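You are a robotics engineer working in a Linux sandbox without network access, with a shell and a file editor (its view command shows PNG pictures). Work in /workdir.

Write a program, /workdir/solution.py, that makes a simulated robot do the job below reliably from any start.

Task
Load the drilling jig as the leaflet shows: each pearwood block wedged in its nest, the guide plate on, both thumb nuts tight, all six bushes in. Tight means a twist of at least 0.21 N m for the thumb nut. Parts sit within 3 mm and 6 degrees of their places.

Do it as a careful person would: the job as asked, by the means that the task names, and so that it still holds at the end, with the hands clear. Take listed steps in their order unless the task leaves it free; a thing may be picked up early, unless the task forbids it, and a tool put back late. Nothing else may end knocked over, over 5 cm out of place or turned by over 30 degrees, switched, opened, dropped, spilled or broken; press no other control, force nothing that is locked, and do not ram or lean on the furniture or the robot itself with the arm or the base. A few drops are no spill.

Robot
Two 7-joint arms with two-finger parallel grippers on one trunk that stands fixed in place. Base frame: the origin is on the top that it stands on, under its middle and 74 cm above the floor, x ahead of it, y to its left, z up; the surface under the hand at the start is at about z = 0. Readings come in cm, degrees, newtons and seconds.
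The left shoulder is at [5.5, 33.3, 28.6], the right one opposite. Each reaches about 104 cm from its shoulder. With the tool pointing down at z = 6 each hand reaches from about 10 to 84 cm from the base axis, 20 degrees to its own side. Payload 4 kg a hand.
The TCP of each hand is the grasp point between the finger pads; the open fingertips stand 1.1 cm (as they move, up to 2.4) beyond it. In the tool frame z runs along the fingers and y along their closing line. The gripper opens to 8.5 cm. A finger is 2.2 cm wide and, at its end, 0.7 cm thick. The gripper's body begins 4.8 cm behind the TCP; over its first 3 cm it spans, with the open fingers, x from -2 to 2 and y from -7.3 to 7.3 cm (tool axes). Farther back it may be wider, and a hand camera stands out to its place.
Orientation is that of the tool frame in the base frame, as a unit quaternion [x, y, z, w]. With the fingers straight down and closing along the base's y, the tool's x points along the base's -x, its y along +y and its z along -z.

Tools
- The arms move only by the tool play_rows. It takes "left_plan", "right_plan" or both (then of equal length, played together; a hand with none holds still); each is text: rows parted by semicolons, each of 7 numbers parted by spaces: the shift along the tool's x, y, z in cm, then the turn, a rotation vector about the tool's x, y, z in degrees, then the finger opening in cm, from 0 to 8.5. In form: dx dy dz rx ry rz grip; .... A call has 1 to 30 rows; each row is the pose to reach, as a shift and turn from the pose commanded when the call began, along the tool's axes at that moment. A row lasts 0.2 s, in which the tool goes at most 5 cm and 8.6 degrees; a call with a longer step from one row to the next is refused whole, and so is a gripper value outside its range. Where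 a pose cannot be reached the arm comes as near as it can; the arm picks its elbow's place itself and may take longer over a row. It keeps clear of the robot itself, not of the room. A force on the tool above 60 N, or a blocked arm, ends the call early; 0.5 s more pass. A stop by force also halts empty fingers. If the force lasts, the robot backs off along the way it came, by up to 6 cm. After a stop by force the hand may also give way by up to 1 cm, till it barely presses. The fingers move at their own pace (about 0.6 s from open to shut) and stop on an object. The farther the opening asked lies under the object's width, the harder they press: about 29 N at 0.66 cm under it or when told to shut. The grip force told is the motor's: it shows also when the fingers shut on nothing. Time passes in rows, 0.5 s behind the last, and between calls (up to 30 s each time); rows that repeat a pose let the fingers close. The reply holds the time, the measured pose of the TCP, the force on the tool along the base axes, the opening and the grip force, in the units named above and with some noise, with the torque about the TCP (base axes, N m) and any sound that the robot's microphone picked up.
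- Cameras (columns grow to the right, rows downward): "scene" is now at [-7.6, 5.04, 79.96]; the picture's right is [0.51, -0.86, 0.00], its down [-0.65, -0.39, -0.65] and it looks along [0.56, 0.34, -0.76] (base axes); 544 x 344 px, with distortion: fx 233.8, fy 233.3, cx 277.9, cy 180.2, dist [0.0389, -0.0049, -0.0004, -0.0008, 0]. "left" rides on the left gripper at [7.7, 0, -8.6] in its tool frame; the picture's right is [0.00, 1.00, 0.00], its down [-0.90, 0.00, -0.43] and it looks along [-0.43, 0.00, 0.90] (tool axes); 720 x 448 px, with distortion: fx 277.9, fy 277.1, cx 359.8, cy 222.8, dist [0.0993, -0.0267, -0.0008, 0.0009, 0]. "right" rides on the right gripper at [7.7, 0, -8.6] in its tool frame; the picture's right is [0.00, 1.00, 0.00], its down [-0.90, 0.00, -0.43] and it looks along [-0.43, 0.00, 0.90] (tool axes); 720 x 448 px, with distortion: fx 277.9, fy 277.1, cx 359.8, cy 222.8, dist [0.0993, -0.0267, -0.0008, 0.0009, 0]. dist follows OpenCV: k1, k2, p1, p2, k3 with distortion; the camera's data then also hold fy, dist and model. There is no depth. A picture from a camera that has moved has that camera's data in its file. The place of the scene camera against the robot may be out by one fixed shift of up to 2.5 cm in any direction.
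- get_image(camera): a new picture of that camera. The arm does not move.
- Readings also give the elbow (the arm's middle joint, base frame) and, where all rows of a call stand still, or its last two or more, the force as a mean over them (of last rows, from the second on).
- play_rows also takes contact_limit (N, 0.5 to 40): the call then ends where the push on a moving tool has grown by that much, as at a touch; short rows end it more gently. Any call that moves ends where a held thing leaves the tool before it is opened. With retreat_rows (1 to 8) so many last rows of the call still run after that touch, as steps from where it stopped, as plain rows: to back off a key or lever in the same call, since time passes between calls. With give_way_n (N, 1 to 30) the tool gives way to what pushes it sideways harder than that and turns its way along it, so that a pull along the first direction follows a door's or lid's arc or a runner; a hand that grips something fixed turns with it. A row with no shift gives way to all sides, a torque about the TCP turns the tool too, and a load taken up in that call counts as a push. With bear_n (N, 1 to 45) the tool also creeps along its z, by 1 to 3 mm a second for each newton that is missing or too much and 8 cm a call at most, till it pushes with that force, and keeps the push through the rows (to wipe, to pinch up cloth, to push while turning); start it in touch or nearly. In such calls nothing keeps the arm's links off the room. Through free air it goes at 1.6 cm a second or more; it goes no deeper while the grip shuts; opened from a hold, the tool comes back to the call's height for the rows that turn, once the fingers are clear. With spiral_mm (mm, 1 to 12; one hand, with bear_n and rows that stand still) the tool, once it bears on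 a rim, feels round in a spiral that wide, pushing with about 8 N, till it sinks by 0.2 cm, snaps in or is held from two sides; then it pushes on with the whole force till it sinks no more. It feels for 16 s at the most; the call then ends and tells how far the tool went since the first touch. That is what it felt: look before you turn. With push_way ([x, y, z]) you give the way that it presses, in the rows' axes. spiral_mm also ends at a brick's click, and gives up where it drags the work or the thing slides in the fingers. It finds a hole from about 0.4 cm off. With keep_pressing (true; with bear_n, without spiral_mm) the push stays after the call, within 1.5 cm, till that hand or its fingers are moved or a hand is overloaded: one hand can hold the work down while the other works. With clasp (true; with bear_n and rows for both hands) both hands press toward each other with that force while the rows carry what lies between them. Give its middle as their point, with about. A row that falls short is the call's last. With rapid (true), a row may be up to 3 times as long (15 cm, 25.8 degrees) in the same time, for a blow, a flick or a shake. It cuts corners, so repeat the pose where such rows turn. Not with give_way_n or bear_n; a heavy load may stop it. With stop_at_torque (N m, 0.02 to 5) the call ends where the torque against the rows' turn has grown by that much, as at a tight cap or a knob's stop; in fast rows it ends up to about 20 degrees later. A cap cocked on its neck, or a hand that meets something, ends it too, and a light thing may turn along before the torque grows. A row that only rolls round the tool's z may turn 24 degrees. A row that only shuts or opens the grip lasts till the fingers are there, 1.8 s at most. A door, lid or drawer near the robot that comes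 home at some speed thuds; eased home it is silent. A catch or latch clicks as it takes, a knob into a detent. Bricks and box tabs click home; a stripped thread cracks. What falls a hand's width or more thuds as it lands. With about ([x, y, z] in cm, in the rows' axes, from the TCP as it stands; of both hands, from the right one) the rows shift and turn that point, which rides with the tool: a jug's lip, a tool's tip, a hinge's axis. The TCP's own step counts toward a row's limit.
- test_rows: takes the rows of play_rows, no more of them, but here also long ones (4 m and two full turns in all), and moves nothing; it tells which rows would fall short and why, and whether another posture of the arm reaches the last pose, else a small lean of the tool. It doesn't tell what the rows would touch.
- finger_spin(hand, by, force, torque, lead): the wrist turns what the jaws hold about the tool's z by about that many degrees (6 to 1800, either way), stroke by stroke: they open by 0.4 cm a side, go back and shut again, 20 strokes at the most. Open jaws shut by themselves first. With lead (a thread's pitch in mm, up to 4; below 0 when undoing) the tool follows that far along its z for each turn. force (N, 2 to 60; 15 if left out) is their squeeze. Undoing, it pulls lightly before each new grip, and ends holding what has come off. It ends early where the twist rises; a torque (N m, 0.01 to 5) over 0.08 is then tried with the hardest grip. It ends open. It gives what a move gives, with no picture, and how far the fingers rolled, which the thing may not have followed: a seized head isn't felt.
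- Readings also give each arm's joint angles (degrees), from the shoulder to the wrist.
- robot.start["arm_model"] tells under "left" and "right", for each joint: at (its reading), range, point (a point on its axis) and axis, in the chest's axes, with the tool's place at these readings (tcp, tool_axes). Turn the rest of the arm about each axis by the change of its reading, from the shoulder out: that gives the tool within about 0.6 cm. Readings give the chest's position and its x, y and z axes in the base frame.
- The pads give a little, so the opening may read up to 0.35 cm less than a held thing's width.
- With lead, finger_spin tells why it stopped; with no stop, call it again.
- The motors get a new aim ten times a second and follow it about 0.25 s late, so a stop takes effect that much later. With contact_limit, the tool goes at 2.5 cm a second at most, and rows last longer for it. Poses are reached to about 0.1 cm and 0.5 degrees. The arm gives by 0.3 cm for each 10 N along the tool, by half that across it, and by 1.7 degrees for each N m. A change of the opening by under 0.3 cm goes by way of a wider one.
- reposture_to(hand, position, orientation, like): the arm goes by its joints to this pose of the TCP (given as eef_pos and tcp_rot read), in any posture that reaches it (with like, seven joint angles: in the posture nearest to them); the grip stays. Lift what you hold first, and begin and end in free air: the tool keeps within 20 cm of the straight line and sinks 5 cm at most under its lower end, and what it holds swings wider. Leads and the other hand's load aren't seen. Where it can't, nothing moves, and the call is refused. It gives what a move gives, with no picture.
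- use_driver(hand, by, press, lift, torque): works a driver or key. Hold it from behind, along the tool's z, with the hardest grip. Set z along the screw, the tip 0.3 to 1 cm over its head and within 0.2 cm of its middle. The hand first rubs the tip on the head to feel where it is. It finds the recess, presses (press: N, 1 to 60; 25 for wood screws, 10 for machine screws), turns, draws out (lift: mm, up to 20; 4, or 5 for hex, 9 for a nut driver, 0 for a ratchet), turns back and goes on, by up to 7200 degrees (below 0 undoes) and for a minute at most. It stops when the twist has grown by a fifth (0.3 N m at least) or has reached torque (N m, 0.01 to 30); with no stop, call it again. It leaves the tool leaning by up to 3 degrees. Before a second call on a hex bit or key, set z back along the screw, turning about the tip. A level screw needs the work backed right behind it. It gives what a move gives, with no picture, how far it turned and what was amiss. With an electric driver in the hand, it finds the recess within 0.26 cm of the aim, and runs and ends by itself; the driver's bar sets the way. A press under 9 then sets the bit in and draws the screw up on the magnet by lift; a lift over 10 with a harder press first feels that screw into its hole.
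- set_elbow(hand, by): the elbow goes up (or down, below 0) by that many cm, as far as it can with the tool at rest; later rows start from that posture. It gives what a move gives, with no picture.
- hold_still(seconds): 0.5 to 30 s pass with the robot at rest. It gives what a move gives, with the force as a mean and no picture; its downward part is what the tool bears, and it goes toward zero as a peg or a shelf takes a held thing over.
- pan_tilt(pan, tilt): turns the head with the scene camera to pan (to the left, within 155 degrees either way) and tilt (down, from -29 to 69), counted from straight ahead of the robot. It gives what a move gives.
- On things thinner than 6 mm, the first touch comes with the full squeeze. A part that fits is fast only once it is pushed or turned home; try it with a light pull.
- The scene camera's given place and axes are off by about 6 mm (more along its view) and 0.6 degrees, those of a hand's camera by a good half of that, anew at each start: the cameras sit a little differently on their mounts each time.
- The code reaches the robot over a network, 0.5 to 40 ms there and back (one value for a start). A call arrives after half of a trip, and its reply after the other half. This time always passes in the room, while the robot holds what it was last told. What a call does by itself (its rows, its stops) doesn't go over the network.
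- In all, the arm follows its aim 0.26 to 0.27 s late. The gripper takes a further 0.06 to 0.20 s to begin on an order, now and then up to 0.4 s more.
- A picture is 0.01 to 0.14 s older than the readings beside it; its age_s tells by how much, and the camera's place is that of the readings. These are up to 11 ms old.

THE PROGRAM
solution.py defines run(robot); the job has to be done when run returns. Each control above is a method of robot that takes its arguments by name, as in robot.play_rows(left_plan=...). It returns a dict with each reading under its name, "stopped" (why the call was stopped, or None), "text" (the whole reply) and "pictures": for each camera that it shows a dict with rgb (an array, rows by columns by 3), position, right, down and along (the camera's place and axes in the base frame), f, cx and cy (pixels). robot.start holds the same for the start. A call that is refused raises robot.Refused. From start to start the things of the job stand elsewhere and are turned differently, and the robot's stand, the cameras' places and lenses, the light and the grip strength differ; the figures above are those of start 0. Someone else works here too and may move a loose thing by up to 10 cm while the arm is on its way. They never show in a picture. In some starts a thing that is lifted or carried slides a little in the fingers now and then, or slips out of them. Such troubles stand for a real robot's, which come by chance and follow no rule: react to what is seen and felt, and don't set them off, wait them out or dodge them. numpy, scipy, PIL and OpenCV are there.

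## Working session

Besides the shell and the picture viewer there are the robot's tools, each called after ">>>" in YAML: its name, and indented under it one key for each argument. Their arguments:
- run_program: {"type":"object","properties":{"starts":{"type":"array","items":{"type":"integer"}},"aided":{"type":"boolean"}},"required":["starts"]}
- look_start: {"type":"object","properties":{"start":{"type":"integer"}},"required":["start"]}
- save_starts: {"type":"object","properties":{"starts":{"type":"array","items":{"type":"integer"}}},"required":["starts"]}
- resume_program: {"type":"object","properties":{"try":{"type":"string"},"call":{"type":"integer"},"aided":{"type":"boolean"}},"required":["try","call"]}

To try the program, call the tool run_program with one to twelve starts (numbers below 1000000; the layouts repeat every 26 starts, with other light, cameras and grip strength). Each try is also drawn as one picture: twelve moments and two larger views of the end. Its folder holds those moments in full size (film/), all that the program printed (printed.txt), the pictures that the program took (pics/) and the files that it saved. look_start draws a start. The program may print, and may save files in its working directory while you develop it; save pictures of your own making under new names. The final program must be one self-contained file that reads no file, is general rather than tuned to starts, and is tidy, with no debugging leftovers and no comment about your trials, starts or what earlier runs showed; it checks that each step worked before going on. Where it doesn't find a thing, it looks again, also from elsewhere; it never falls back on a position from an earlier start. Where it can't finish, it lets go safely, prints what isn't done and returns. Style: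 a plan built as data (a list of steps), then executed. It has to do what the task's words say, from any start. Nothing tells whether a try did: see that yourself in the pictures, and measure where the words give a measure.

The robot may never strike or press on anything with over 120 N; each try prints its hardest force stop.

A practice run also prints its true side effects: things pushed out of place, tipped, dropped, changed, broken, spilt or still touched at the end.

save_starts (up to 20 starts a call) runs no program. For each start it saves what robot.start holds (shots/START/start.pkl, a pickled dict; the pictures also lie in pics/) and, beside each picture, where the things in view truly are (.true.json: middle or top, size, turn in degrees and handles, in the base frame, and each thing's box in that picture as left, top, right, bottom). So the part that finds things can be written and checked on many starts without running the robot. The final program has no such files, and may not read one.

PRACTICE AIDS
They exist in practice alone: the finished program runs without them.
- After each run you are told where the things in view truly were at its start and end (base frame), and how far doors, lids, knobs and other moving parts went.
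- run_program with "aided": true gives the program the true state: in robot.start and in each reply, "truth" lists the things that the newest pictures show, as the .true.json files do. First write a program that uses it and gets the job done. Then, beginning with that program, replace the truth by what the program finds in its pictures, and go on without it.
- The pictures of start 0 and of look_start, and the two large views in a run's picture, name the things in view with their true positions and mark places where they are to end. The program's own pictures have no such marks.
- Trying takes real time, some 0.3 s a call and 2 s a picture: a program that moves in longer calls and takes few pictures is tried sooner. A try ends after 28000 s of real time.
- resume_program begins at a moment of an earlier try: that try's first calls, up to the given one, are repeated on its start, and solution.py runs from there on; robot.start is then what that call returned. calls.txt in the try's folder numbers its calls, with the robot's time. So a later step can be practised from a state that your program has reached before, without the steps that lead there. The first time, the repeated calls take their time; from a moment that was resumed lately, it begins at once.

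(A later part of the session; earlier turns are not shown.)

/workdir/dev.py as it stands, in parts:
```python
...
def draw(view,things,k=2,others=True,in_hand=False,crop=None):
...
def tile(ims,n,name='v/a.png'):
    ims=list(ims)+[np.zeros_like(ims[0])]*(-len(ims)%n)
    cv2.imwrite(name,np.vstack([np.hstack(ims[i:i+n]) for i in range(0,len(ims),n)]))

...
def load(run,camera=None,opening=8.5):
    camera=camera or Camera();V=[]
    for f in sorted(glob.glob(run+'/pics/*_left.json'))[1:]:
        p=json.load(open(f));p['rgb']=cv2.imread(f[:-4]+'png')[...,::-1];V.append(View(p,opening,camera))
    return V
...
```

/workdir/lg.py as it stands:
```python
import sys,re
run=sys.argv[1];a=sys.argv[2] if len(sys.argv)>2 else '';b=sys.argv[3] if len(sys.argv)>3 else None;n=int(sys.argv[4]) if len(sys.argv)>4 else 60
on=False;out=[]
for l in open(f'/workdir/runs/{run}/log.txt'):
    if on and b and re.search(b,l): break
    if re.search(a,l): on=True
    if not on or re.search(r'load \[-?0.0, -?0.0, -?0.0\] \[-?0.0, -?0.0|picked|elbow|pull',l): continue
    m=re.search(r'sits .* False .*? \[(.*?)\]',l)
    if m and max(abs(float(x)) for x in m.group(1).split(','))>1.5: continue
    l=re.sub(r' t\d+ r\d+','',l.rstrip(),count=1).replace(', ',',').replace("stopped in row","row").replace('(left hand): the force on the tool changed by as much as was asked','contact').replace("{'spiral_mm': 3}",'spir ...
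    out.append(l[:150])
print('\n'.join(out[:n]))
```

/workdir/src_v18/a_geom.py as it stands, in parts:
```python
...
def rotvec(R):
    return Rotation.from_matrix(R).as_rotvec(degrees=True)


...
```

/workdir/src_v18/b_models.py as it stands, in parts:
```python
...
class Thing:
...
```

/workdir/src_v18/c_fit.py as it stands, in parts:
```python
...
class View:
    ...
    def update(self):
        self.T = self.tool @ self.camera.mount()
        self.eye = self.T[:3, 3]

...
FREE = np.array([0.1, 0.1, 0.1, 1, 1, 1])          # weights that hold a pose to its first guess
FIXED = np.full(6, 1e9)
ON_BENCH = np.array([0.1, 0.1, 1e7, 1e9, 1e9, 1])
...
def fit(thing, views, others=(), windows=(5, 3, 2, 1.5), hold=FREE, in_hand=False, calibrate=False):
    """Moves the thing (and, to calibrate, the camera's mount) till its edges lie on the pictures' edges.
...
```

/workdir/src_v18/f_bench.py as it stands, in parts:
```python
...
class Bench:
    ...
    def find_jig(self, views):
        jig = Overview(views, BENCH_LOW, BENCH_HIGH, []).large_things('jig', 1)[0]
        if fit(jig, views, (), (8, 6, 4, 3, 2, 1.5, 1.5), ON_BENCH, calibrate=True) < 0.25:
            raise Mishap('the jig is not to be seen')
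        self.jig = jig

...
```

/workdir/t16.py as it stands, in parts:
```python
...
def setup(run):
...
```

>>> run_program:
  starts: [104,107,111,116,118,121,127,128]

```text
start 104: the program ran to its end; ended at 2164 s after 1328 calls; force stops 0; side effects: none; picture: runs/026_start104/film.png
truly, at the start (base frame, cm): pearwood block middle [27.4, 86.3, 2.3], turned -5.0 degrees; locking wedge middle [25.9, 71.6, 1.2], turned 90.0 degrees; pearwood block middle [42.1, 68.5, 1.3], turned 177.0 degrees; locking wedge middle [25.9, 66.1, 1.3], turned -90.0 degrees; pearwood block middle [38.9, 98.8, 1.3], turned 15.0 degrees; locking wedge middle [36.6, 75.0, 2.0], turned -156.0 degrees; pearwood block middle [20.3, 76.2, 2.3], turned -80.0 degrees; guide plate middle [22.1, 56.0, 1.7], turned -90.0 degrees; small drill bush middle [16.3, 35.4, 1.1], turned 14.0 degrees; small drill bush middle [46.9, 50.2, 1.1], turned 132.0 degrees; small drill bush middle [24.9, 51.2, 1.1], turned -13.0 degrees; small drill bush middle [36.4, 24.8, 1.1], turned 59.0 degrees; large drill bush middle [41.7, 49.4, 1.1], turned 103.0 degrees; large drill bush middle [46.4, 54.8, 1.1], turned 164.0 degrees; thumb nut middle [26.0, 34.2, 2.6], turned -89.0 degrees; thumb nut middle [26.2, 29.0, 2.6], turned -60.0 degrees
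truly, at the end (base frame, cm): pearwood block middle [33.0, 47.5, 3.5], turned -53.0 degrees; locking wedge middle [30.3, 59.2, 5.1], turned -90.0 degrees; pearwood block middle [33.1, 52.8, 4.4], turned 90.0 degrees; pearwood block middle [33.1, 59.2, 4.4], turned -90.0 degrees; locking wedge middle [30.3, 47.6, 3.2], turned -91.0 degrees; locking wedge middle [30.2, 52.8, 5.1], turned 90.0 degrees; guide plate middle [33.7, 56.0, 6.5], turned -90.0 degrees; small drill bush middle [33.7, 58.0, 7.0], turned 177.0 degrees; small drill bush middle [33.8, 51.6, 7.0], turned 135.0 degrees; small drill bush middle [33.7, 54.1, 7.0], turned -159.0 degrees; large drill bush middle [33.7, 47.5, 7.0], turned 165.0 degrees; thumb nut middle [33.8, 42.0, 7.7], turned -100.0 degrees; holly pipe stem middle [30.9, -31.5, 0.5], turned 9.0 degrees; redheart pipe stem middle [31.6, -38.0, 0.5], turned -5.0 degrees; leaflet middle [60.2, 59.4, 13.3], turned -91.0 degrees; wax cake middle [22.8, -31.0, 1.5], turned -4.0 degrees
block 1: the small bush is not between the fingers as it should be
block 1: the small bush is not between the fingers as it should be
small bush 4: the small bush is not between the fingers as it should be
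The jig is loaded.
calls 1328 pics 237 clock 2164 real 2398

start 107: the program ran to its end; ended at 1628 s after 957 calls; force stops 0; side effects: none; picture: runs/026_start107/film.png
truly, at the start (base frame, cm): pearwood block middle [36.2, 79.2, 2.3], turned 4.0 degrees; locking wedge middle [10.0, 53.1, 2.0], turned 47.0 degrees; pearwood block middle [33.2, 95.4, 1.3], turned 93.0 degrees; locking wedge middle [17.0, 83.5, 2.0], turned -12.0 degrees; pearwood block middle [6.3, 74.2, 1.3], turned 82.0 degrees; locking wedge middle [18.6, 65.1, 2.0], turned 57.0 degrees; pearwood block middle [34.5, 70.9, 2.3], turned -38.0 degrees; locking wedge middle [15.1, 51.5, 2.0], turned -64.0 degrees; guide plate middle [22.1, 46.0, 1.7], turned -90.0 degrees; small drill bush middle [39.8, 41.4, 1.1], turned -168.0 degrees; small drill bush middle [25.1, 27.1, 1.1], turned 149.0 degrees; small drill bush middle [41.6, 19.9, 1.1], turned -136.0 degrees; small drill bush middle [48.8, 26.7, 1.1], turned 38.0 degrees; large drill bush middle [13.5, 19.9, 1.1], turned 177.0 degrees; large drill bush middle [41.3, 51.0, 1.1], turned 154.0 degrees; thumb nut middle [35.1, 23.3, 2.8], turned -91.0 degrees
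truly, at the end (base frame, cm): pearwood block middle [33.1, 54.5, 3.5], turned 48.0 degrees; locking wedge middle [30.3, 49.3, 5.1], turned 90.0 degrees; pearwood block middle [33.0, 42.8, 4.4], turned 0.0 degrees; locking wedge middle [30.3, 42.9, 5.1], turned 90.0 degrees; pearwood block middle [33.1, 49.2, 4.4], turned 0.0 degrees; locking wedge middle [30.3, 37.6, 3.2], turned -89.0 degrees; pearwood block middle [33.0, 37.5, 3.5], turned 34.0 degrees; locking wedge middle [30.3, 54.5, 3.2], turned -90.0 degrees; guide plate middle [33.8, 46.0, 6.5], turned -90.0 degrees; small drill bush middle [33.8, 41.6, 7.0], turned -92.0 degrees; small drill bush middle [33.8, 44.1, 7.0], turned -132.0 degrees; small drill bush middle [33.8, 48.0, 7.0], turned -172.0 degrees; large drill bush middle [33.9, 54.6, 7.0], turned -99.0 degrees; large drill bush middle [33.8, 37.5, 7.0], turned 153.0 degrees; thumb nut middle [33.8, 32.0, 7.7], turned -120.0 degrees; thumb nut middle [33.8, 60.0, 7.7], turned -11.0 degrees
The jig is loaded.
calls 957 pics 164 clock 1628 real 1661

start 111: the program ran to its end; ended at 2340 s after 1000 calls; force stops 0; side effects: none; picture: runs/026_start111/film.png
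truly, at the start (base frame, cm): pearwood block middle [23.1, 73.3, 2.3], turned -1.0 degrees; locking wedge middle [50.3, 86.3, 2.0], turned 122.0 degrees; pearwood block middle [43.5, 53.8, 1.3], turned -95.0 degrees; locking wedge middle [41.4, 83.3, 2.0], turned -44.0 degrees; pearwood block middle [12.9, 45.5, 1.3], turned 102.0 degrees; locking wedge middle [27.1, 64.0, 2.0], turned 74.0 degrees; pearwood block middle [41.7, 68.8, 2.3], turned -94.0 degrees; locking wedge middle [21.5, 65.6, 2.0], turned -109.0 degrees; guide plate middle [22.1, 46.0, 1.7], turned -90.0 degrees; small drill bush middle [17.3, 50.8, 1.1], turned -172.0 degrees; small drill bush middle [42.4, 44.5, 1.1], turned -172.0 degrees; small drill bush middle [11.0, 39.8, 1.1], turned -77.0 degrees; small drill bush middle [42.4, 39.2, 1.1], turned -48.0 degrees; large drill bush middle [17.1, 22.4, 1.1], turned -26.0 degrees; large drill bush middle [29.8, 30.9, 1.9], turned 107.0 degrees; thumb nut middle [29.7, 20.1, 2.6], turned -124.0 degrees
truly, at the end (base frame, cm): pearwood block middle [33.0, 54.5, 3.5], turned 143.0 degrees; locking wedge middle [30.3, 42.8, 5.1], turned 90.0 degrees; pearwood block middle [33.0, 42.8, 4.4], turned -90.0 degrees; locking wedge middle [30.3, 37.5, 3.2], turned -90.0 degrees; pearwood block middle [33.1, 49.2, 4.4], turned 0.0 degrees; locking wedge middle [30.3, 49.2, 5.1], turned 90.0 degrees; pearwood block middle [33.0, 37.5, 3.5], turned 175.0 degrees; locking wedge middle [30.3, 54.5, 3.2], turned -90.0 degrees; guide plate middle [33.8, 45.9, 6.5], turned -90.0 degrees; small drill bush middle [33.8, 47.9, 7.0], turned -98.0 degrees; small drill bush middle [33.8, 44.0, 7.0], turned -118.0 degrees; small drill bush middle [33.8,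 41.5, 7.0], turned 33.0 degrees; large drill bush middle [33.8, 37.5, 7.0], turned 32.0 degrees; large drill bush middle [33.8, 54.5, 7.0], turned 151.0 degrees; thumb nut middle [33.8, 32.0, 7.7], turned -135.0 degrees; leaflet middle [60.8, 42.1, 13.3], turned -88.0 degrees
thumb nut 2: the nut does not come tight
The jig is loaded.
calls 1000 pics 168 clock 2340 real 2474

start 116: the program ran to its end; ended at 2361 s after 1385 calls; force stops 0; side effects: none; picture: runs/026_start116/film.png
truly, at the start (base frame, cm): pearwood block middle [18.2, 75.1, 2.3], turned -43.0 degrees; locking wedge middle [45.5, 59.6, 2.0], turned -41.0 degrees; pearwood block middle [11.2, 83.2, 1.3], turned -76.0 degrees; locking wedge middle [32.3, 83.6, 2.0], turned 150.0 degrees; pearwood block middle [10.7, 65.0, 1.3], turned -33.0 degrees; locking wedge middle [23.5, 68.1, 2.0], turned -14.0 degrees; pearwood block middle [40.5, 66.0, 2.3], turned -21.0 degrees; guide plate middle [22.1, 46.0, 1.7], turned -90.0 degrees; small drill bush middle [46.0, 48.4, 1.1], turned 154.0 degrees; small drill bush middle [46.7, 28.9, 1.1], turned -73.0 degrees; small drill bush middle [16.5, 31.0, 1.1], turned -82.0 degrees; small drill bush middle [50.8, 19.3, 1.1], turned 173.0 degrees; large drill bush middle [34.6, 28.2, 1.3], turned -4.0 degrees; large drill bush middle [15.6, 44.0, 1.1], turned -27.0 degrees; thumb nut middle [34.9, 23.6, 2.6], turned -87.0 degrees; thumb nut middle [36.7, 18.5, 3.0], turned -90.0 degrees
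truly, at the end (base frame, cm): pearwood block middle [33.1, 54.5, 3.5], turned -130.0 degrees; locking wedge middle [30.3, 49.3, 5.1], turned 90.0 degrees; pearwood block middle [33.0, 42.8, 4.4], turned 180.0 degrees; locking wedge middle [30.3, 42.7, 5.1], turned 91.0 degrees; pearwood block middle [33.0, 49.2, 4.4], turned -90.0 degrees; locking wedge middle [30.3, 37.6, 3.2], turned -90.0 degrees; pearwood block middle [33.0, 37.5, 3.5], turned 114.0 degrees; locking wedge middle [30.3, 54.5, 3.2], turned -90.0 degrees; guide plate middle [33.8, 46.0, 6.5], turned -90.0 degrees; small drill bush middle [33.8, 44.0, 7.0], turned 153.0 degrees; small drill bush middle [33.8, 47.9, 7.0], turned 16.0 degrees; small drill bush middle [33.9, 41.5, 7.0], turned -53.0 degrees; large drill bush middle [33.8, 37.5, 7.0], turned 67.0 degrees; large drill bush middle [33.9, 54.4, 7.0], turned -45.0 degrees; thumb nut middle [33.8, 60.0, 7.7], turned -66.0 degrees; thumb nut middle [33.8, 32.0, 7.7], turned -113.0 degrees
small bush 4: there is no room for the fingers round the small bush
small bush 4: the small bush cannot be made out
small bush 4: a place cannot be seen from two sides
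small bush 4: stopped in row 7 (left hand): the force on the tool changed by as much as was asked; the commanded pose now lies on the row's line, as far along as the tool got
The jig is loaded.
calls 1385 pics 311 clock 2361 real 2659

start 118: the program ran to its end; ended at 2071 s after 1248 calls; force stops 0; side effects: none; picture: runs/026_start118/film.png
truly, at the start (base frame, cm): pearwood block middle [23.1, 74.0, 2.3], turned -27.0 degrees; locking wedge middle [28.5, 67.0, 1.2], turned 100.0 degrees; pearwood block middle [42.0, 73.3, 1.3], turned 31.0 degrees; locking wedge middle [11.3, 71.1, 2.0], turned 118.0 degrees; locking wedge middle [25.2, 67.5, 2.0], turned -23.0 degrees; pearwood block middle [38.9, 67.0, 2.3], turned -73.0 degrees; locking wedge middle [33.4, 58.1, 2.8], turned 177.0 degrees; guide plate middle [22.1, 46.0, 1.7], turned -90.0 degrees; small drill bush middle [42.1, 48.5, 1.1], turned -131.0 degrees; small drill bush middle [41.5, 19.5, 1.1], turned -132.0 degrees; small drill bush middle [39.5, 13.1, 0.8], turned -5.0 degrees; small drill bush middle [42.4, 34.0, 1.1], turned 139.0 degrees; large drill bush middle [44.9, 39.3, 1.1], turned 109.0 degrees; large drill bush middle [10.2, 41.3, 1.1], turned -129.0 degrees; thumb nut middle [24.3, 21.6, 2.6], turned -121.0 degrees; thumb nut middle [31.7, 18.5, 2.3], turned -71.0 degrees
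truly, at the end (base frame, cm): pearwood block middle [33.0, 37.5, 3.5], turned 60.0 degrees; locking wedge middle [30.3, 37.5, 3.2], turned 90.0 degrees; pearwood block middle [33.1, 49.2, 4.4], turned 0.0 degrees; locking wedge middle [30.3, 49.1, 5.1], turned 90.0 degrees; pearwood block middle [33.0, 42.8, 4.4], turned 0.0 degrees; locking wedge middle [30.3, 42.7, 5.1], turned 90.0 degrees; pearwood block middle [33.0, 54.5, 3.5], turned -1.0 degrees; locking wedge middle [30.3, 54.4, 3.2], turned 90.0 degrees; guide plate middle [33.7, 46.0, 6.5], turned -90.0 degrees; small drill bush middle [33.8, 48.0, 7.0], turned -72.0 degrees; small drill bush middle [33.7, 44.1, 7.0], turned -101.0 degrees; small drill bush middle [33.7, 41.5, 7.0], turned 15.0 degrees; large drill bush middle [33.8, 37.5, 7.0], turned 124.0 degrees; large drill bush middle [33.8, 54.6, 7.0], turned -135.0 degrees; thumb nut middle [33.8, 60.0, 7.7], turned -67.0 degrees; thumb nut middle [33.8, 32.0, 7.7], turned -136.0 degrees
The jig is loaded.
calls 1248 pics 224 clock 2071 real 2298

start 121: the program ran to its end; ended at 1645 s after 969 calls; force stops 0; side effects: none; picture: runs/026_start121/film.png
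truly, at the start (base frame, cm): pearwood block middle [22.3, 67.9, 2.3], turned 25.0 degrees; locking wedge middle [26.1, 48.5, 2.0], turned -88.0 degrees; pearwood block middle [14.3, 41.8, 1.3], turned 149.0 degrees; locking wedge middle [12.1, 71.2, 2.0], turned -3.0 degrees; pearwood block middle [39.4, 73.4, 1.3], turned 83.0 degrees; locking wedge middle [41.2, 66.4, 2.0], turned -96.0 degrees; pearwood block middle [33.2, 67.6, 2.3], turned -66.0 degrees; locking wedge middle [16.4, 65.5, 2.0], turned -31.0 degrees; guide plate middle [22.1, 46.0, 1.7], turned -90.0 degrees; small drill bush middle [16.1, 32.7, 1.1], turned -147.0 degrees; small drill bush middle [28.1, 28.6, 1.1], turned 167.0 degrees; small drill bush middle [43.6, 40.5, 1.1], turned 82.0 degrees; small drill bush middle [44.8, 26.6, 1.1], turned 172.0 degrees; large drill bush middle [16.3, 23.3, 1.1], turned 50.0 degrees; large drill bush middle [37.1, 34.4, 1.9], turned 125.0 degrees; thumb nut middle [36.7, 23.5, 3.0], turned -90.0 degrees
truly, at the end (base frame, cm): pearwood block middle [33.0, 37.5, 3.5], turned 46.0 degrees; locking wedge middle [30.3, 42.8, 5.1], turned -90.0 degrees; pearwood block middle [33.0, 42.8, 4.4], turned 90.0 degrees; locking wedge middle [30.3, 49.2, 5.1], turned 90.0 degrees; pearwood block middle [33.1, 49.2, 4.4], turned 0.0 degrees; locking wedge middle [30.3, 54.4, 3.2], turned -90.0 degrees; pearwood block middle [33.1, 54.5, 3.5], turned -14.0 degrees; locking wedge middle [30.3, 37.4, 3.2], turned -90.0 degrees; guide plate middle [33.8, 46.0, 6.5], turned -90.0 degrees; small drill bush middle [33.8, 44.1, 7.0], turned -87.0 degrees; small drill bush middle [33.8, 41.6, 7.0], turned 141.0 degrees; small drill bush middle [33.8, 48.0, 7.0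], turned -83.0 degrees; large drill bush middle [33.8, 37.5, 7.0], turned 80.0 degrees; large drill bush middle [33.8, 54.5, 7.0], turned 174.0 degrees; thumb nut middle [33.8, 60.0, 7.7], turned -22.0 degrees; thumb nut middle [33.8, 32.0, 7.7], turned -93.0 degrees
large bush 1: the large bush has slid in the fingers
The jig is loaded.
calls 969 pics 175 clock 1645 real 1750

start 127: the program ran to its end; ended at 1260 s after 858 calls; force stops 0; side effects: none; picture: runs/026_start127/film.png
truly, at the start (base frame, cm): pearwood block middle [10.7, 62.2, 2.3], turned 5.0 degrees; locking wedge middle [42.6, 62.7, 2.0], turned -141.0 degrees; pearwood block middle [41.8, 48.7, 1.3], turned 32.0 degrees; locking wedge middle [43.1, 77.9, 2.0], turned 138.0 degrees; pearwood block middle [37.6, 74.7, 1.3], turned -13.0 degrees; locking wedge middle [30.9, 93.9, 2.0], turned -130.0 degrees; pearwood block middle [29.5, 72.3, 2.3], turned -28.0 degrees; locking wedge middle [27.8, 76.9, 2.0], turned 166.0 degrees; guide plate middle [22.1, 46.0, 1.7], turned -90.0 degrees; small drill bush middle [17.9, 16.9, 1.1], turned -175.0 degrees; small drill bush middle [41.4, 39.1, 1.1], turned 84.0 degrees; small drill bush middle [45.3, 28.1, 1.1], turned -64.0 degrees; small drill bush middle [17.0, 30.5, 1.1], turned 47.0 degrees; large drill bush middle [45.7, 23.2, 1.1], turned -166.0 degrees; large drill bush middle [41.2, 33.5, 1.1], turned 163.0 degrees; thumb nut middle [25.4, 21.1, 2.6], turned -111.0 degrees
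truly, at the end (base frame, cm): pearwood block middle [10.7, 62.2, 2.3], turned 5.0 degrees; locking wedge middle [42.6, 62.7, 2.0], turned -141.0 degrees; pearwood block middle [35.9, 70.8, 1.3], turned -129.0 degrees; locking wedge middle [43.1, 77.9, 2.0], turned 138.0 degrees; pearwood block middle [22.2, 70.1, 1.3], turned -172.0 degrees; locking wedge middle [30.9, 93.9, 2.0], turned -130.0 degrees; pearwood block middle [33.0, 54.5, 3.5], turned -90.0 degrees; locking wedge middle [27.8, 76.9, 2.0], turned 166.0 degrees; guide plate middle [22.1, 46.0, 1.7], turned -90.0 degrees; small drill bush middle [17.9, 16.9, 1.1], turned -175.0 degrees; small drill bush middle [45.3, 28.1, 1.1], turned -64.0 degrees; small drill bush middle [17.0, 30.5, 1.1], turned 47.0 degrees; large drill bush middle [45.7, 23.2, 1.1], turned -166.0 degrees; large drill bush middle [41.2, 33.5, 1.1], turned 163.0 degrees; thumb nut middle [25.4, 21.1, 2.6], turned -111.0 degrees; thumb nut middle [37.3, 21.6, 2.6], turned -88.0 degrees
block 1: the block has moved
block 1: the block has moved
block 1: the block cannot be made out
block 2: the block has moved
block 2: the block has moved
block 2: the block has slid in the fingers
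block 2 is not in its place
block 2: the block has moved
block 2 is not in its place
block 2 is not in its place
block 2 is not in its place
block 2: the block has slid in the fingers
block 2 is not in its place
block 2 is not in its place
block 2: it stands 1.5 cm too high
block 2: the block has moved
block 2: it stands 1.1 cm too high
Stopped, since block 2 would not go. Not done: block 2, block 3, block 4, wedge 1, wedge 2, wedge 3, wedge 4, checking the nests, guide plate, thumb nut 1, thumb nut 2, small bush 1, small bush 2, small bush 3, small bush 4, large bush 1, large bush 2, last check
calls 858 pics 200 clock 1260 real 1363

start 128: the program ran to its end; ended at 3347 s after 884 calls; force stops 0; side effects: none; picture: runs/026_start128/film.png
truly, at the start (base frame, cm): pearwood block middle [35.5, 74.2, 2.3], turned -27.0 degrees; locking wedge middle [43.8, 80.1, 2.0], turned -121.0 degrees; pearwood block middle [5.5, 62.1, 1.3], turned -72.0 degrees; locking wedge middle [5.7, 80.9, 2.0], turned 100.0 degrees; pearwood block middle [17.7, 89.0, 1.3], turned -152.0 degrees; locking wedge middle [34.6, 69.3, 2.0], turned 162.0 degrees; pearwood block middle [16.5, 67.0, 2.3], turned -49.0 degrees; locking wedge middle [6.6, 47.8, 2.0], turned 146.0 degrees; guide plate middle [22.1, 46.0, 1.7], turned -90.0 degrees; small drill bush middle [38.5, 35.6, 0.8], turned 92.0 degrees; small drill bush middle [41.5, 35.4, 1.1], turned -158.0 degrees; small drill bush middle [41.8, 23.1, 1.1], turned -58.0 degrees; small drill bush middle [54.7, 14.5, 1.1], turned 96.0 degrees; large drill bush middle [14.4, 20.3, 1.1], turned -28.0 degrees; large drill bush middle [51.5, 20.0, 1.1], turned -17.0 degrees; thumb nut middle [23.6, 23.0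, 2.6], turned -102.0 degrees
truly, at the end (base frame, cm): pearwood block middle [33.0, 54.5, 3.5], turned -141.0 degrees; locking wedge middle [30.3, 42.7, 5.1], turned -90.0 degrees; pearwood block middle [33.1, 49.2, 4.4], turned 180.0 degrees; locking wedge middle [30.3, 49.2, 5.1], turned 90.0 degrees; pearwood block middle [33.0, 42.8, 4.4], turned 90.0 degrees; locking wedge middle [30.3, 54.5, 3.2], turned 90.0 degrees; pearwood block middle [33.0, 37.5, 3.5], turned -51.0 degrees; locking wedge middle [30.3, 37.6, 3.2], turned 90.0 degrees; guide plate middle [33.8, 46.0, 6.5], turned -90.0 degrees; small drill bush middle [38.5, 35.6, 0.8], turned 92.0 degrees; small drill bush middle [41.5, 35.4, 1.1], turned -158.0 degrees; small drill bush middle [41.8, 23.1, 1.1], turned -58.0 degrees; small drill bush middle [54.7, 14.5, 1.1], turned 96.0 degrees; large drill bush middle [14.4, 20.3, 1.1], turned -28.0 degrees; large drill bush middle [51.5, 20.0, 1.1], turned -17.0 degrees; thumb nut middle [33.8, 60.0, 8.1], turned -31.0 degrees
thumb nut 1: the nut does not come tight
thumb nut 1: the nut is not between the fingers as it should be
thumb nut 1: the nut does not come off its stud
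thumb nut 1: the nut does not come off its stud
thumb nut 1: the nut does not come tight
thumb nut 1: the nut does not come off its stud
thumb nut 1: the nut does not come tight
thumb nut 1: the nut does not come off its stud
Stopped, since thumb nut 1 would not go. Not done: thumb nut 1, thumb nut 2, small bush 1, small bush 2, small bush 3, small bush 4, large bush 1, large bush 2, last check
calls 884 pics 140 clock 3347 real 3282
```

```bash
cd /workdir; cat > t35.py <<'E'
import pickle,sys
for run in sys.argv[1:]:
    L,H,S=pickle.load(open('/workdir/runs/%s/rec.pkl'%run,'rb'));print(run)
    for i,(n,k,r) in enumerate(L):
        if n=='finger_spin':
            a=L[i-1][2]['left_joint angles'];b=r['left_joint angles']
            print('  ',i+1,k['by'],r.get('fingers rolled'),'j3 %.0f>%.0f j7 %.0f>%.0f'%(a[2],b[2],a[6],b[6]),'%.0fs'%(r['clock']-L[i-1][2]['clock']),L[i-1][2]['left_eef_pos'],r['left_eef_pos'],(r['stopped'] or '')[:30],[l for l in r['text'].split('\n') if 'hear' in l or 'sound' in l])
E
python3 t35.py 026_start128 | head -32; python3 t35.py 026_start111;  python3 lg.py 026_start128 '== thumb nut 1' 'xx' 60 | grep -v spin | head -20
```

```text
026_start128
   592 720 720.0 j3 12>-44 j7 8>147 50s [33.7, 59.99, 10.54] [33.78, 60.0, 10.37]  []
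   596 720 720.0 j3 -3>-53 j7 31>170 50s [33.74, 60.01, 9.83] [33.77, 59.97, 9.58]  []
   600 720 720.0 j3 -8>-59 j7 36>175 50s [33.78, 60.0, 9.74] [33.82, 59.97, 9.59]  []
   604 720 21.0 j3 -14>-22 j7 36>60 12s [33.73, 60.08, 9.94] [33.81, 59.97, 9.91] the twist at the wrist rose to []
   606 60 60.0 j3 -5>-19 j7 14>71 15s [33.77, 59.97, 9.89] [33.79, 59.98, 9.9]  []
   608 720 720.0 j3 1>-45 j7 15>159 62s [33.82, 60.0, 9.89] [33.78, 59.96, 9.99]  []
   612 720 1.0 j3 -1>-1 j7 34>35 12s [33.77, 59.99, 9.91] [33.73, 59.95, 9.91] the twist at the wrist rose to []
   614 60 60.0 j3 8>-8 j7 8>55 7s [33.72, 59.94, 9.98] [33.76, 59.99, 9.98]  []
   616 720 327.0 j3 7>21 j7 12>-24 59s [33.76, 59.97, 9.95] [33.8, 59.95, 9.93] the twist at the wrist rose to []
   618 60 60.0 j3 15>-2 j7 -5>42 14s [33.8, 60.0, 9.89] [33.81, 59.99, 9.9]  []
   641 -1080 -403.0 j3 10>35 j7 7>-58 58s [33.79, 60.04, 9.79] [33.79, 59.97, 10.2] it turns too hard, or the stro []
   642 -1080 -860.0 j3 35>76 j7 -58>-171 75s [33.79, 59.97, 10.2] [33.69, 60.08, 10.71]  []
   643 -1080 -710.0 j3 76>73 j7 -171>-163 69s [33.69, 60.08, 10.71] [33.77, 59.97, 10.91]  []
   644 -1080 -730.0 j3 73>77 j7 -163>-171 69s [33.77, 59.97, 10.91] [33.76, 60.03, 11.24]  []
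   645 -1080 -540.0 j3 77>79 j7 -171>-170 52s [33.76, 60.03, 11.24] [33.69, 59.92, 11.85] it has come off its thread and []
   697 -1080 -874.0 j3 11>46 j7 8>-84 84s [33.77, 60.01, 10.61] [33.79, 60.08, 11.67] the grip shut on nothing []
   698 -1080 0.0 j3 46>46 j7 -84>-84 2s [33.79, 60.08, 11.67] [33.79, 60.08, 11.67] the jaws are shut, and hold no []
   699 -1080 0.0 j3 46>46 j7 -84>-84 2s [33.79, 60.08, 11.67] [33.79, 60.08, 11.67] the jaws are shut, and hold no []
   700 -1080 0.0 j3 46>46 j7 -84>-84 2s [33.79, 60.08, 11.67] [33.79, 60.08, 11.67] the jaws are shut, and hold no []
   701 -1080 0.0 j3 46>46 j7 -84>-84 2s [33.79, 60.08, 11.67] [33.79, 60.08, 11.67] the jaws are shut, and hold no []
   719 -1080 -940.0 j3 1>73 j7 -1>-170 76s [33.77, 59.99, 10.44] [33.76, 59.9, 11.24]  []
   720 -1080 -334.0 j3 73>45 j7 -170>-73 60s [33.76, 59.9, 11.24] [33.66, 59.78, 11.63] the grip shut on nothing []
   721 -1080 0.0 j3 45>45 j7 -73>-73 2s [33.66, 59.78, 11.63] [33.66, 59.78, 11.63] the jaws are shut, and hold no []
   722 -1080 0.0 j3 45>45 j7 -73>-73 2s [33.66, 59.78, 11.63] [33.66, 59.78, 11.63] the jaws are shut, and hold no []
   723 -1080 0.0 j3 45>45 j7 -73>-73 2s [33.66, 59.78, 11.63] [33.66, 59.78, 11.63] the jaws are shut, and hold no []
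   741 -1080 -220.0 j3 -0>69 j7 -0>-171 10s [33.81, 60.01, 10.41] [33.79, 59.99, 10.8] it has come off its thread and []
   752 720 720.0 j3 17>-43 j7 12>146 50s [33.76, 59.97, 10.25] [33.77, 59.97, 10.01]  []
   756 720 720.0 j3 -2>-54 j7 32>171 50s [33.72, 59.99, 9.87] [33.73, 60.0, 9.65]  []
   758 720 720.0 j3 -9>-59 j7 36>175 50s [33.84, 60.09, 9.67] [33.71, 59.99, 9.47]  []
   761 720 326.0 j3 -14>18 j7 36>-22 60s [33.8, 60.08, 9.87] [33.74, 59.81, 9.82]  []
   764 720 231.0 j3 12>-12 j7 -5>47 36s [33.79, 60.07, 9.81] [33.79, 59.98, 9.83] the twist at the wrist rose to []
026_start111
   545 720 720.0 j3 1>-42 j7 0>146 49s [33.77, 59.97, 10.47] [33.79, 60.01, 10.2]  []
   549 720 720.0 j3 -2>-54 j7 32>171 50s [33.77, 60.01, 9.68] [33.76, 59.99, 9.47]  []
   553 720 720.0 j3 -9>-60 j7 36>176 50s [33.82, 59.98, 9.66] [33.82, 59.98, 9.41]  []
   556 720 483.0 j3 -15>4 j7 36>17 71s [33.79, 59.91, 9.74] [33.7, 59.96, 9.89]  []
   558 720 412.0 j3 10>-14 j7 3>45 66s [33.74, 59.99, 9.93] [33.7, 60.0, 9.92] the twist at the wrist rose to []
   561 60 1.0 j3 -1>-1 j7 10>11 12s [33.85, 59.98, 9.71] [33.81, 60.03, 9.69] the twist at the wrist rose to []
   599 720 720.0 j3 -17>-68 j7 -14>123 50s [33.72, 31.96, 10.54] [33.77, 32.0, 10.26]  []
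   602 720 720.0 j3 -32>-76 j7 30>170 50s [33.74, 31.9, 9.66] [33.76, 31.96, 9.47]  []
   605 720 720.0 j3 -31>-81 j7 41>175 50s [33.76, 31.89, 9.73] [33.75, 31.96, 9.57]  []
   608 720 45.0 j3 -39>-35 j7 38>33 15s [33.84, 31.91, 9.73] [33.76, 31.94, 9.77] the twist at the wrist rose to []
   610 60 60.0 j3 -26>-31 j7 8>38 15s [33.75, 31.94, 9.79] [33.75, 31.97, 9.79]  []
   612 720 220.0 j3 -20>-38 j7 9>49 40s [33.75, 32.0, 9.82] [33.77, 31.96, 9.96] the twist at the wrist rose to []
   614 60 60.0 j3 -24>-36 j7 11>61 7s [33.79, 31.95, 9.91] [33.77, 31.98, 9.95]  []
   617 720 138.0 j3 -19>-41 j7 14>77 18s [33.77, 31.97, 9.63] [33.75, 31.93, 9.75] the twist at the wrist rose to []
   619 60 60.0 j3 -18>-33 j7 18>67 7s [33.75, 31.89, 9.69] [33.79, 32.03, 9.72]  []
   621 720 220.0 j3 -14>-37 j7 15>37 32s [33.83, 31.99, 9.73] [33.74, 32.02, 9.89] the twist at the wrist rose to []
   639 -1080 -790.0 j3 -21>98 j7 -18>-175 62s [33.79, 31.99, 9.76] [33.8, 32.02, 10.14]  []
   640 -1080 -720.0 j3 98>96 j7 -175>-175 69s [33.8, 32.02, 10.14] [33.73, 31.92, 10.38]  []
   641 -1080 -720.0 j3 96>96 j7 -175>-176 69s [33.73, 31.92, 10.38] [33.76, 32.03, 10.66]  []
   642 -1080 -360.0 j3 96>99 j7 -176>-176 35s [33.76, 32.03, 10.66] [33.76, 32.09, 11.31] it has come off its thread and []
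   659 720 720.0 j3 -25>-68 j7 -18>124 50s [33.76, 31.98, 10.75] [33.73, 31.96, 10.59]  []
   662 720 720.0 j3 -31>-83 j7 30>163 51s [33.77, 32.0, 9.9] [33.76, 32.01, 9.68]  []
   665 720 720.0 j3 -42>-88 j7 37>175 50s [33.76, 31.91, 9.93] [33.76, 31.93, 9.72]  []
   668 720 45.0 j3 -48>-44 j7 36>32 15s [33.84, 32.03, 9.91] [33.73, 32.03, 9.97] the twist at the wrist rose to []
   671 60 49.0 j3 -34>-42 j7 8>33 15s [33.82, 32.01, 9.9] [33.79, 31.95, 9.95] the twist at the wrist rose to []
c527 p101 == thumb nut 1
c534 p103 inspect nut 2 [23.67,22.99,2.55] 0.58
c536 p103 grip nut lean 10>10 w 2.8 4.0 held [-0.0,0.0,1.97] to [25.0,70.5,0.8]
c554 p105 let go [-0.1,-0.05,0.03]
c558 p105 == thumb nut 1
c565 p107 inspect nut 2 [24.92,70.57,0.75] 0.56
c567 p107 grip nut lean 0>0 w 2.8 4.0 held [-0.0,0.0,1.98] to [33.9,60.0,7.8]
c590 p109 sink [-0.02,-0.05,0.71]
c620 p109   ! install the nut does not come tight
c620 p109 == thumb nut 1
c626 p111 inspect nut 2 [33.87,59.97,7.8] 0.55
c626 p111 sits thumb nut 1 True 0.55 348 [0.01,-0.0,0.03] t0
c628 p111 grip nut lean 0>0 w 2.8 4.0 held [0.0,-0.0,1.98] to [33.9,60.0,7.8]
c652 p113 load [-0.01,0.0,0.78] [0.0,0.0,0.0]
c656 p113   ! sink the nut is not between the fingers as it should be
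c656 p113   ! install the nut is not between the fingers as it should be
c657 p113 search nut [33.96355705 59.93500579  8.86541986]
c678 p120 inspect nut 2 [33.88,60.0,8.54] 0.56
c678 p120 found [33.88,60.0,8.54]
c679 p120 == thumb nut 1
```

```bash
cd /workdir; python3 lg.py 026_start127 'mount' 'xx' 70 | cut -c1-125
```

```text
c78 p31 mount [-0.0,0.21,-0.3] [-0.43,-0.75,0.13] jig [34.1,45.79,-0.0] -0.54
c78 p31   jig [34.1,45.8,-0.0] t0 0.39
c78 p31   nut board [29.6,20.7,-0.0] t0 0.37
c78 p31   slot board [27.1,85.1,-0.0] t0 0.43
c78 p31   leaflet [47.6,54.1,0.0] t0 0.42
c78 p31   stand [22.5,45.8,1.7] t1 0.0
c78 p31   plate [22.5,45.8,1.7] t1 0.43
c78 p31   block [42.1,48.3,1.2] t1 0.68
c78 p31   block [38.1,74.6,1.3] t0 0.54
c78 p31   block [30.0,72.2,2.3] t90 0.54
c78 p31   block [11.1,62.4,2.3] t90 0.3
c78 p31   wedge [28.2,76.8,2.0] t0 0.49
c78 p31   wedge [31.5,93.8,2.0] t0 0.49
c78 p31   wedge [43.0,62.5,2.0] t0 0.44
c78 p31   wedge [43.5,77.7,2.0] t0 0.41
c78 p31   nut [37.3,21.2,2.5] t0 0.28
c78 p31   nut [25.2,20.8,2.3] t4 0.27
c78 p31   large bush [45.8,22.8,1.1] t0 0.45
c78 p31   large bush [41.5,33.0,1.1] t0 0.36
c78 p31   small bush [41.7,38.7,1.1] t0 0.46
c78 p31   small bush [45.4,27.8,1.3] t3 0.37
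c78 p31   small bush [34.0,-4.7,1.5] t101 0.21
c78 p31   small bush [18.1,16.6,0.8] t0 0.18
c80 p31 == block 1
c96 p36 inspect block 5 [10.64,62.52,2.07] 0.26
c97 p36   unreachable [10.7,62.5,5.7] [81.0,30.0,6.0,0.0,0.0,-77.0] left hand would fall short: row 21,22,23,24 (row 21: join
c99 p36   unreachable [33.5,54.3,7.1] [38.0,35.0,7.0,-0.0,0.0,-38.0] left hand would fall short: row 21,22,23,24 (row 21: joi
c101 p36 grip block lean 0>0 w 4.5 5.7 held [-0.0,-0.0,3.09] to [33.5,54.3,3.4]
c103 p37   ! pick_up the block has moved
c103 p37   ! install the block has moved
c103 p37 == block 1
c118 p42 inspect block 0 [10.64,62.52,2.07] 0.26
c118 p42 search block [10.64047833 62.52151152  2.0668729 ]
c148 p52 inspect block 5 [10.64,61.77,2.25] 0.26
c148 p52 found [10.64,61.77,2.25]
c163 p57 inspect block 5 [10.63,61.79,2.09] 0.3
c165 p57 grip block lean 0>0 w 4.5 5.7 held [0.0,0.0,3.09] to [33.5,54.3,3.4]
c167 p58   ! pick_up the block has moved
c167 p58   ! install the block has moved
c168 p58 == block 1
c183 p63 inspect block 0 [10.63,61.79,2.09] 0.3
c183 p63 search block [10.62523426 61.78870526  2.09309093]
c213 p73 inspect block 5 [10.63,61.78,2.07] 0.29
c213 p73 found [10.63,61.78,2.07]
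c228 p78 inspect block 0 [10.63,61.78,2.07] 0.29
c228 p78   ! install the block cannot be made out
c230 p78 == block 1
c245 p83 inspect block 5 [29.93,72.59,2.06] 0.27
c247 p83   unreachable [33.5,54.3,7.1] [38.0,35.0,7.0,-0.0,0.0,-38.0] left hand would fall short: row 23,24 (row 23: joint 6,
c249 p83 grip block lean 0>0 w 4.5 5.7 held [0.0,0.0,3.09] to [33.5,54.3,3.4]
c266 p85 sink [-0.11,0.04,1.05]
c267 p85   press 6 spiral [32.91,54.63,6.34] [-0.4,-0.9,0.3] ): it sank and bears again,or is held from two sides; the comm [
c270 p85 let go [-0.33,0.29,-0.15]
c280 p87 sits block 1 False 0.53 149 [0.04,0.03,-0.29] t1
c287 p89 sits block 1 True 0.46 299 [0.04,0.09,-0.2] t1
c287 p89 == block 2
c304 p94 inspect block 5 [37.6,75.11,1.38] 0.29
c306 p94   unreachable [33.5,49.0,6.7] [30.0,32.0,7.0,-0.0,0.0,-31.0] left hand would fall short: row 23,24 (row 23: joint 6,
c308 p94 grip block lean 2>0 w 4.5 5.7 held [0.0,0.0,2.32] to [33.5,49.0,4.4]
c311 p95   ! pick_up the block has moved
c311 p95   ! install the block has moved
c312 p95 == block 2
c327 p100 inspect block 5 [37.6,74.55,1.22] 0.33
c329 p100 grip block lean 1>0 w 4.5 5.7 held [0.0,0.0,2.45] to [33.5,49.0,4.4]
c332 p101   ! pick_up the block has moved
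c332 p101   ! install the block has moved
c333 p101 == block 2
c339 p103 inspect block 2 [38.04,74.9,1.13] 0.41
c341 p103 grip block lean 0>0 w 4.5 5.7 held [0.0,-0.0,2.32] to [33.5,49.0,4.4]
c352 p105 load [0.01,0.0,-0.23] [-0.0,-17.9,-0.0]
```

```bash
cd /workdir; python3 t35.py 026_start104 026_start107 026_start116 026_start118 026_start121 | cut -c1-100 | grep -v "720 720.0"; grep -h "mount" runs/02[236]*/log.txt | cut -d' ' -f5-; grep -h "  jig" runs/026*/log.txt | cut -d' ' -f5-; ls runs/026_start127/pics | head -8; cat runs/026_start127/pics/0*_left.json | head -c 1500
```

```text
026_start104
   771 720 11.0 j3 -7>-13 j7 33>49 12s [33.77, 69.97, 9.76] [33.77, 69.97, 9.74] the twist at the wr
   773 60 2.0 j3 1>-1 j7 10>16 12s [33.77, 69.97, 9.78] [33.79, 69.97, 9.78] the twist at the wrist 
   850 720 20.0 j3 -32>-40 j7 40>63 12s [33.72, 41.95, 9.73] [33.77, 41.99, 9.73] the twist at the w
   852 60 17.0 j3 -22>-26 j7 16>30 13s [33.8, 42.0, 9.69] [33.8, 41.97, 9.7] the twist at the wrist 
026_start107
   556 720 21.0 j3 -15>-23 j7 37>60 12s [33.76, 59.92, 9.73] [33.78, 59.99, 9.72] the twist at the w
   558 60 1.0 j3 -6>-9 j7 14>26 12s [33.77, 60.07, 9.72] [33.81, 60.0, 9.72] the twist at the wrist 
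   609 720 11.0 j3 -39>-44 j7 38>53 12s [33.74, 31.96, 9.76] [33.76, 31.98, 9.76] the twist at the w
   611 60 10.0 j3 -29>-32 j7 14>24 12s [33.79, 31.95, 9.73] [33.79, 31.94, 9.74] the twist at the wr
026_start116
   522 720 44.0 j3 -14>-11 j7 36>33 14s [33.79, 59.99, 9.77] [33.81, 59.99, 9.81] the twist at the w
   524 60 60.0 j3 -2>-7 j7 7>36 15s [33.81, 60.01, 9.84] [33.81, 59.98, 9.79]  []
   526 720 110.0 j3 3>-19 j7 8>74 19s [33.79, 60.03, 9.81] [33.79, 59.97, 9.81] the twist at the wri
   528 60 22.0 j3 2>-6 j7 17>40 13s [33.74, 59.97, 9.79] [33.76, 59.98, 9.77] the twist at the wrist
   575 720 373.0 j3 -37>-64 j7 37>36 52s [33.68, 31.94, 9.7] [33.76, 32.05, 10.05] the twist at the 
   578 60 49.0 j3 -53>-60 j7 8>36 16s [33.72, 31.95, 9.68] [33.76, 32.01, 9.75] the twist at the wri
026_start118
   657 720 44.0 j3 -15>-12 j7 36>32 14s [33.72, 59.95, 9.7] [33.72, 59.98, 9.7] the twist at the wri
   659 60 60.0 j3 -3>-8 j7 7>35 15s [33.75, 59.92, 9.75] [33.68, 59.92, 9.68]  []
   663 720 45.0 j3 2>5 j7 8>2 15s [33.84, 60.01, 9.67] [33.86, 60.04, 9.66] the twist at the wrist r
   666 60 1.0 j3 5>4 j7 0>3 12s [33.69, 59.97, 9.63] [33.77, 59.99, 9.68] the twist at the wrist ros
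   738 720 681.0 j3 -32>-69 j7 41>138 66s [33.72, 31.99, 9.84] [33.78, 31.98, 9.49] the twist at the
   741 60 2.0 j3 -32>-34 j7 35>41 11s [33.83, 31.97, 9.94] [33.78, 31.96, 9.92] the twist at the wri
026_start121
   570 720 694.0 j3 -8>-45 j7 36>140 58s [33.79, 60.08, 9.83] [33.8, 60.0, 9.51] the twist at the wr
   573 60 1.0 j3 -6>-8 j7 31>37 12s [33.76, 60.0, 9.77] [33.81, 59.98, 9.76] the twist at the wrist 
   618 720 1.0 j3 -43>-44 j7 37>43 12s [33.73, 31.95, 9.76] [33.78, 31.97, 9.75] the twist at the wr
   620 60 0.0 j3 -32>-31 j7 11>11 11s [33.82, 31.96, 9.85] [33.8, 31.98, 9.8] the twist at the wrist
mount [0.06, -0.1, 0.07] [0.24, 0.55, 0.18] jig [33.72, 45.96, -0.0] 0.01
mount [-0.13, -0.07, 0.2] [-0.03, -0.48, -0.19] jig [33.78, 46.1, -0.0] -0.02
mount [0.15, 0.49, -0.08] [0.2, -0.06, 0.37] jig [33.79, 46.08, -0.0] 0.01
mount [-0.07, -0.06, -0.0] [0.07, 0.2, 0.34] jig [33.84, 45.95, -0.0] -0.03
mount [-0.18, 0.32, -0.11] [0.12, -0.18, 0.03] jig [33.69, 50.99, -0.0] -0.06
mount [-0.06, -0.03, 0.27] [-0.22, -0.05, 0.2] jig [33.69, 45.97, -0.0] 0.01
mount [-0.03, 0.04, -0.37] [0.18, -0.02, -0.01] jig [33.73, 46.07, -0.0] -0.01
mount [0.1, 0.13, -0.09] [-0.27, 0.11, 0.02] jig [33.85, 46.01, -0.0] -0.0
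mount [-0.35, 0.1, -0.82] [0.03, -0.06, 0.29] jig [33.69, 45.89, -0.0] -0.03
mount [0.12, 0.22, 0.08] [-0.28, 0.08, 0.1] jig [33.69, 56.0, -0.0] -0.09
mount [0.07, -0.18, 0.2] [-0.08, 0.17, -0.1] jig [33.91, 46.03, 0.0] -0.04
mount [0.31, 0.05, 0.78] [-0.42, 0.01, -0.13] jig [33.69, 46.02, 0.0] 0.01
mount [0.01, 0.01, 0.17] [-0.07, -0.2, 0.18] jig [33.84, 46.01, -0.0] -0.02
mount [0.12, 0.12, -0.33] [0.02, 0.1, 0.27] jig [33.77, 46.05, -0.0] -0.01
mount [0.32, -0.11, 0.1] [0.01, -0.26, 0.05] jig [33.7, 45.99, -0.0] 0.0
mount [-0.0, 0.21, -0.3] [-0.43, -0.75, 0.13] jig [34.1, 45.79, -0.0] -0.54
mount [-0.27, 0.18, -0.12] [0.08, -0.1, 0.13] jig [33.86, 45.98, -0.0] -0.03
  jig [33.7, 56.0, -0.0] t0 0.61
  jig [33.9, 46.0, 0.0] t0 0.71
  jig [33.7, 46.0, 0.0] t0 0.63
  jig [33.8, 46.0, -0.0] t0 0.67
  jig [33.8, 46.1, -0.0] t0 0.64
  jig [33.7, 46.0, -0.0] t0 0.69
  jig [34.1, 45.8, -0.0] t0 0.39
  jig [33.9, 46.0, -0.0] t0 0.64
000_left.json
000_left.png
000_right.json
000_right.png
000_scene.json
000_scene.png
005_left.json
005_left.png
{"position": [13.19, 78.14, 37.77], "right": [0.0015, 1.0, 0.0011], "down": [0.9027, -0.0017, 0.4302], "along": [0.4302, 0.0004, -0.9027], "f": 277.9, "cx": 359.8, "cy": 222.8, "fy": 277.1, "dist": [0.0993, -0.0267, -0.0008, 0.0009, 0], "model": "radial", "age_s": 0.041}{"position": [13.01, 99.28, 29.54], "right": [0.9941, -0.1082, -0.0042], "down": [-0.1067, -0.9855, 0.1316], "along": [-0.0184, -0.1304, -0.9912], "f": 277.9, "cx": 359.8, "cy": 222.8, "fy": 277.1, "dist": [0.0993, -0.0267, -0.0008, 0.0009, 0], "model": "radial", "age_s": 0.034}{"position": [33.06, 93.83, 27.82], "right": [0.9135, -0.4068, 0.0015], "down": [-0.4038, -0.9062, 0.1258], "along": [-0.0499, -0.1156, -0.992], "f": 277.9, "cx": 359.8, "cy": 222.8, "fy": 277.1, "dist":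 [0.0993, -0.0267, -0.0008, 0.0009, 0], "model": "radial", "age_s": 0.045}{"position": [47.5, 82.61, 29.45], "right": [0.768, -0.6404, 0.0012], "down": [-0.6351, -0.7613, 0.1306], "along": [-0.0827, -0.1011, -0.9914], "f": 277.9, "cx": 359.8, "cy": 222.8, "fy": 277.1, "dist": [0.0993, -0.0267, -0.0008, 0.0009, 0], "model": "radial", "age_s": 0.032}{"position": [43.91, 64.58, 28.63], "right": [0.6413, -0.7673, 0.0004], "down": [-0.7546, -0.6307, 0.1807], "along": [-0.1384, -0.1163, -0.9835], "f": 277.9, "cx": 359.8, "cy": 222.8, "fy": 277.1, "dist": [0.0993, -0.0267, -0.0008, 0.0009, 0], "model": "radial", "age_s": 0.042}{"position": [28.49, 75.2, 27.14], "right": [0.8824, -0.4706, 0.0049], "down": [-0.4585, -0.8571, 0.2352], "along": [-0
```

```bash
cd /workdir; cat > t36.py <<'E'
from t16 import *
run='runs/026_start127';b,views,close,tr=setup(run);cam=views[0].camera
b.find_jig(views);print(b.jig.at,b.jig.score,cam.error[:3].round(2),np.degrees(cam.error[3:]).round(2))
fit(b.jig, close + views[::3], [], (4, 3, 2, 1.5, 1.5, 1.5), ON_BENCH, calibrate=True);print(b.jig.at,b.jig.score,cam.error[:3].round(2),np.degrees(cam.error[3:]).round(2))
for v in views+close: v.update()
for v in views+close:
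    j=Thing('jig',b.jig.T);s=fit(j,[v],(),(2,),FIXED);j2=Thing('jig',b.jig.T);s2=fit(j2,[v],(),(8,5,3,2,1.5),FREE);print(j.seen,round(s,2),round(s2,2),(j2.at-j.at).round(2),rotvec(j2.T[:3,:3]).round(1))
tile([draw(v,[b.jig],1) for v in close[:6]],2)
E
python3 t36.py
```

```text
[ 3.41721451e+01  4.57415241e+01 -7.34875837e-06] 0.41014659352450644 [ 0.05  0.05 -0.13] [-0.59 -0.56  0.38]
[ 3.41369334e+01  4.57776090e+01 -8.53597638e-06] 0.35752947635194243 [ 0.06  0.08 -0.22] [-0.63 -0.72  0.24]
0 0 0 [0. 0. 0.] [-0.   0.  -0.5]
0 0 0 [0. 0. 0.] [-0.   0.  -0.5]
0 0 0 [0. 0. 0.] [-0.   0.  -0.5]
326 0.52 0.65 [-0.23 -0.15 -0.09] [-0.9  0.5 -0.4]
98 0.48 0.72 [ 0.07  0.08 -0.68] [ 2.8 -1.7  0.3]
30 0.64 0.84 [-0.24  0.65 -0.19] [ 1.7 -2.1  0.8]
382 0.75 0.77 [0.   0.01 0.03] [-0.2 -0.2 -0.5]
534 0.62 0.69 [ 0.1  -0.13 -0.14] [-0.2  0.1 -0.7]
527 0.5 0.74 [ 0.02 -0.19 -0.2 ] [-0.2  0.  -0.6]
610 0.38 0.6 [-0.03 -0.31 -0.13] [-0.2  0.2 -0.7]
571 0.25 0.63 [-0.15 -0.33 -0.11] [-0.   0.3 -0.7]
557 0.19 0.67 [-0.44 -0.69  0.04] [-0.2  0.5 -0.6]
325 0.27 0.61 [-0.67 -0.52  0.43] [-0.3  0.3 -1.6]
237 0.26 0.4 [-0.46  0.01 -0.14] [-0.4  1.8  0.3]
313 0.1 0.28 [ 0.35 -0.23  0.4 ] [-4.  -4.2 -1.8]
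258 0.23 0.81 [-0.08  0.33 -0.16] [-0.  -0.4 -0.5]
337 0.46 0.69 [ 0.26  0.12 -0.45] [-0.6 -1.1 -0.5]
8 0.03 0.95 [ 0.17 -0.17 -0.02] [ 1.8  1.4 -0.6]
0 0 0 [0. 0. 0.] [-0.   0.  -0.5]
0 0 0 [0. 0. 0.] [-0.   0.  -0.5]
314 0.58 0.61 [ 0.07 -0.02  0.02] [-0.2  0.1 -1.1]
398 0.61 0.67 [-0.17 -0.02 -0.11] [ 0.1  1.1 -0.7]
323 0.31 0.42 [-0.18 -0.02 -0.16] [-0.6  2.7 -0.3]
345 0.47 0.58 [-0.03 -0.09 -0.15] [-0.5  0.5 -0.7]
554 0.14 0.46 [-0.31  0.03 -0.21] [-0.3 -0.1 -0.7]
518 0.14 0.42 [-0.09  0.01 -0.25] [-0.4 -0.3 -0.6]
514 0.4 0.59 [-0.02 -0.13 -0.21] [-0.4  0.3 -0.7]
470 0.35 0.34 [-0.08  0.03 -0.07] [-0.   1.4  0. ]
372 0.21 0.39 [-0.13  0.22 -0.13] [ 0.3  2.  -0.3]
556 0.27 0.54 [ 0.11 -0.21 -0.05] [ 0.3 -0.  -1.1]
405 0.42 0.42 [-0.06  0.    0.02] [-0.1  0.4 -0.5]
```

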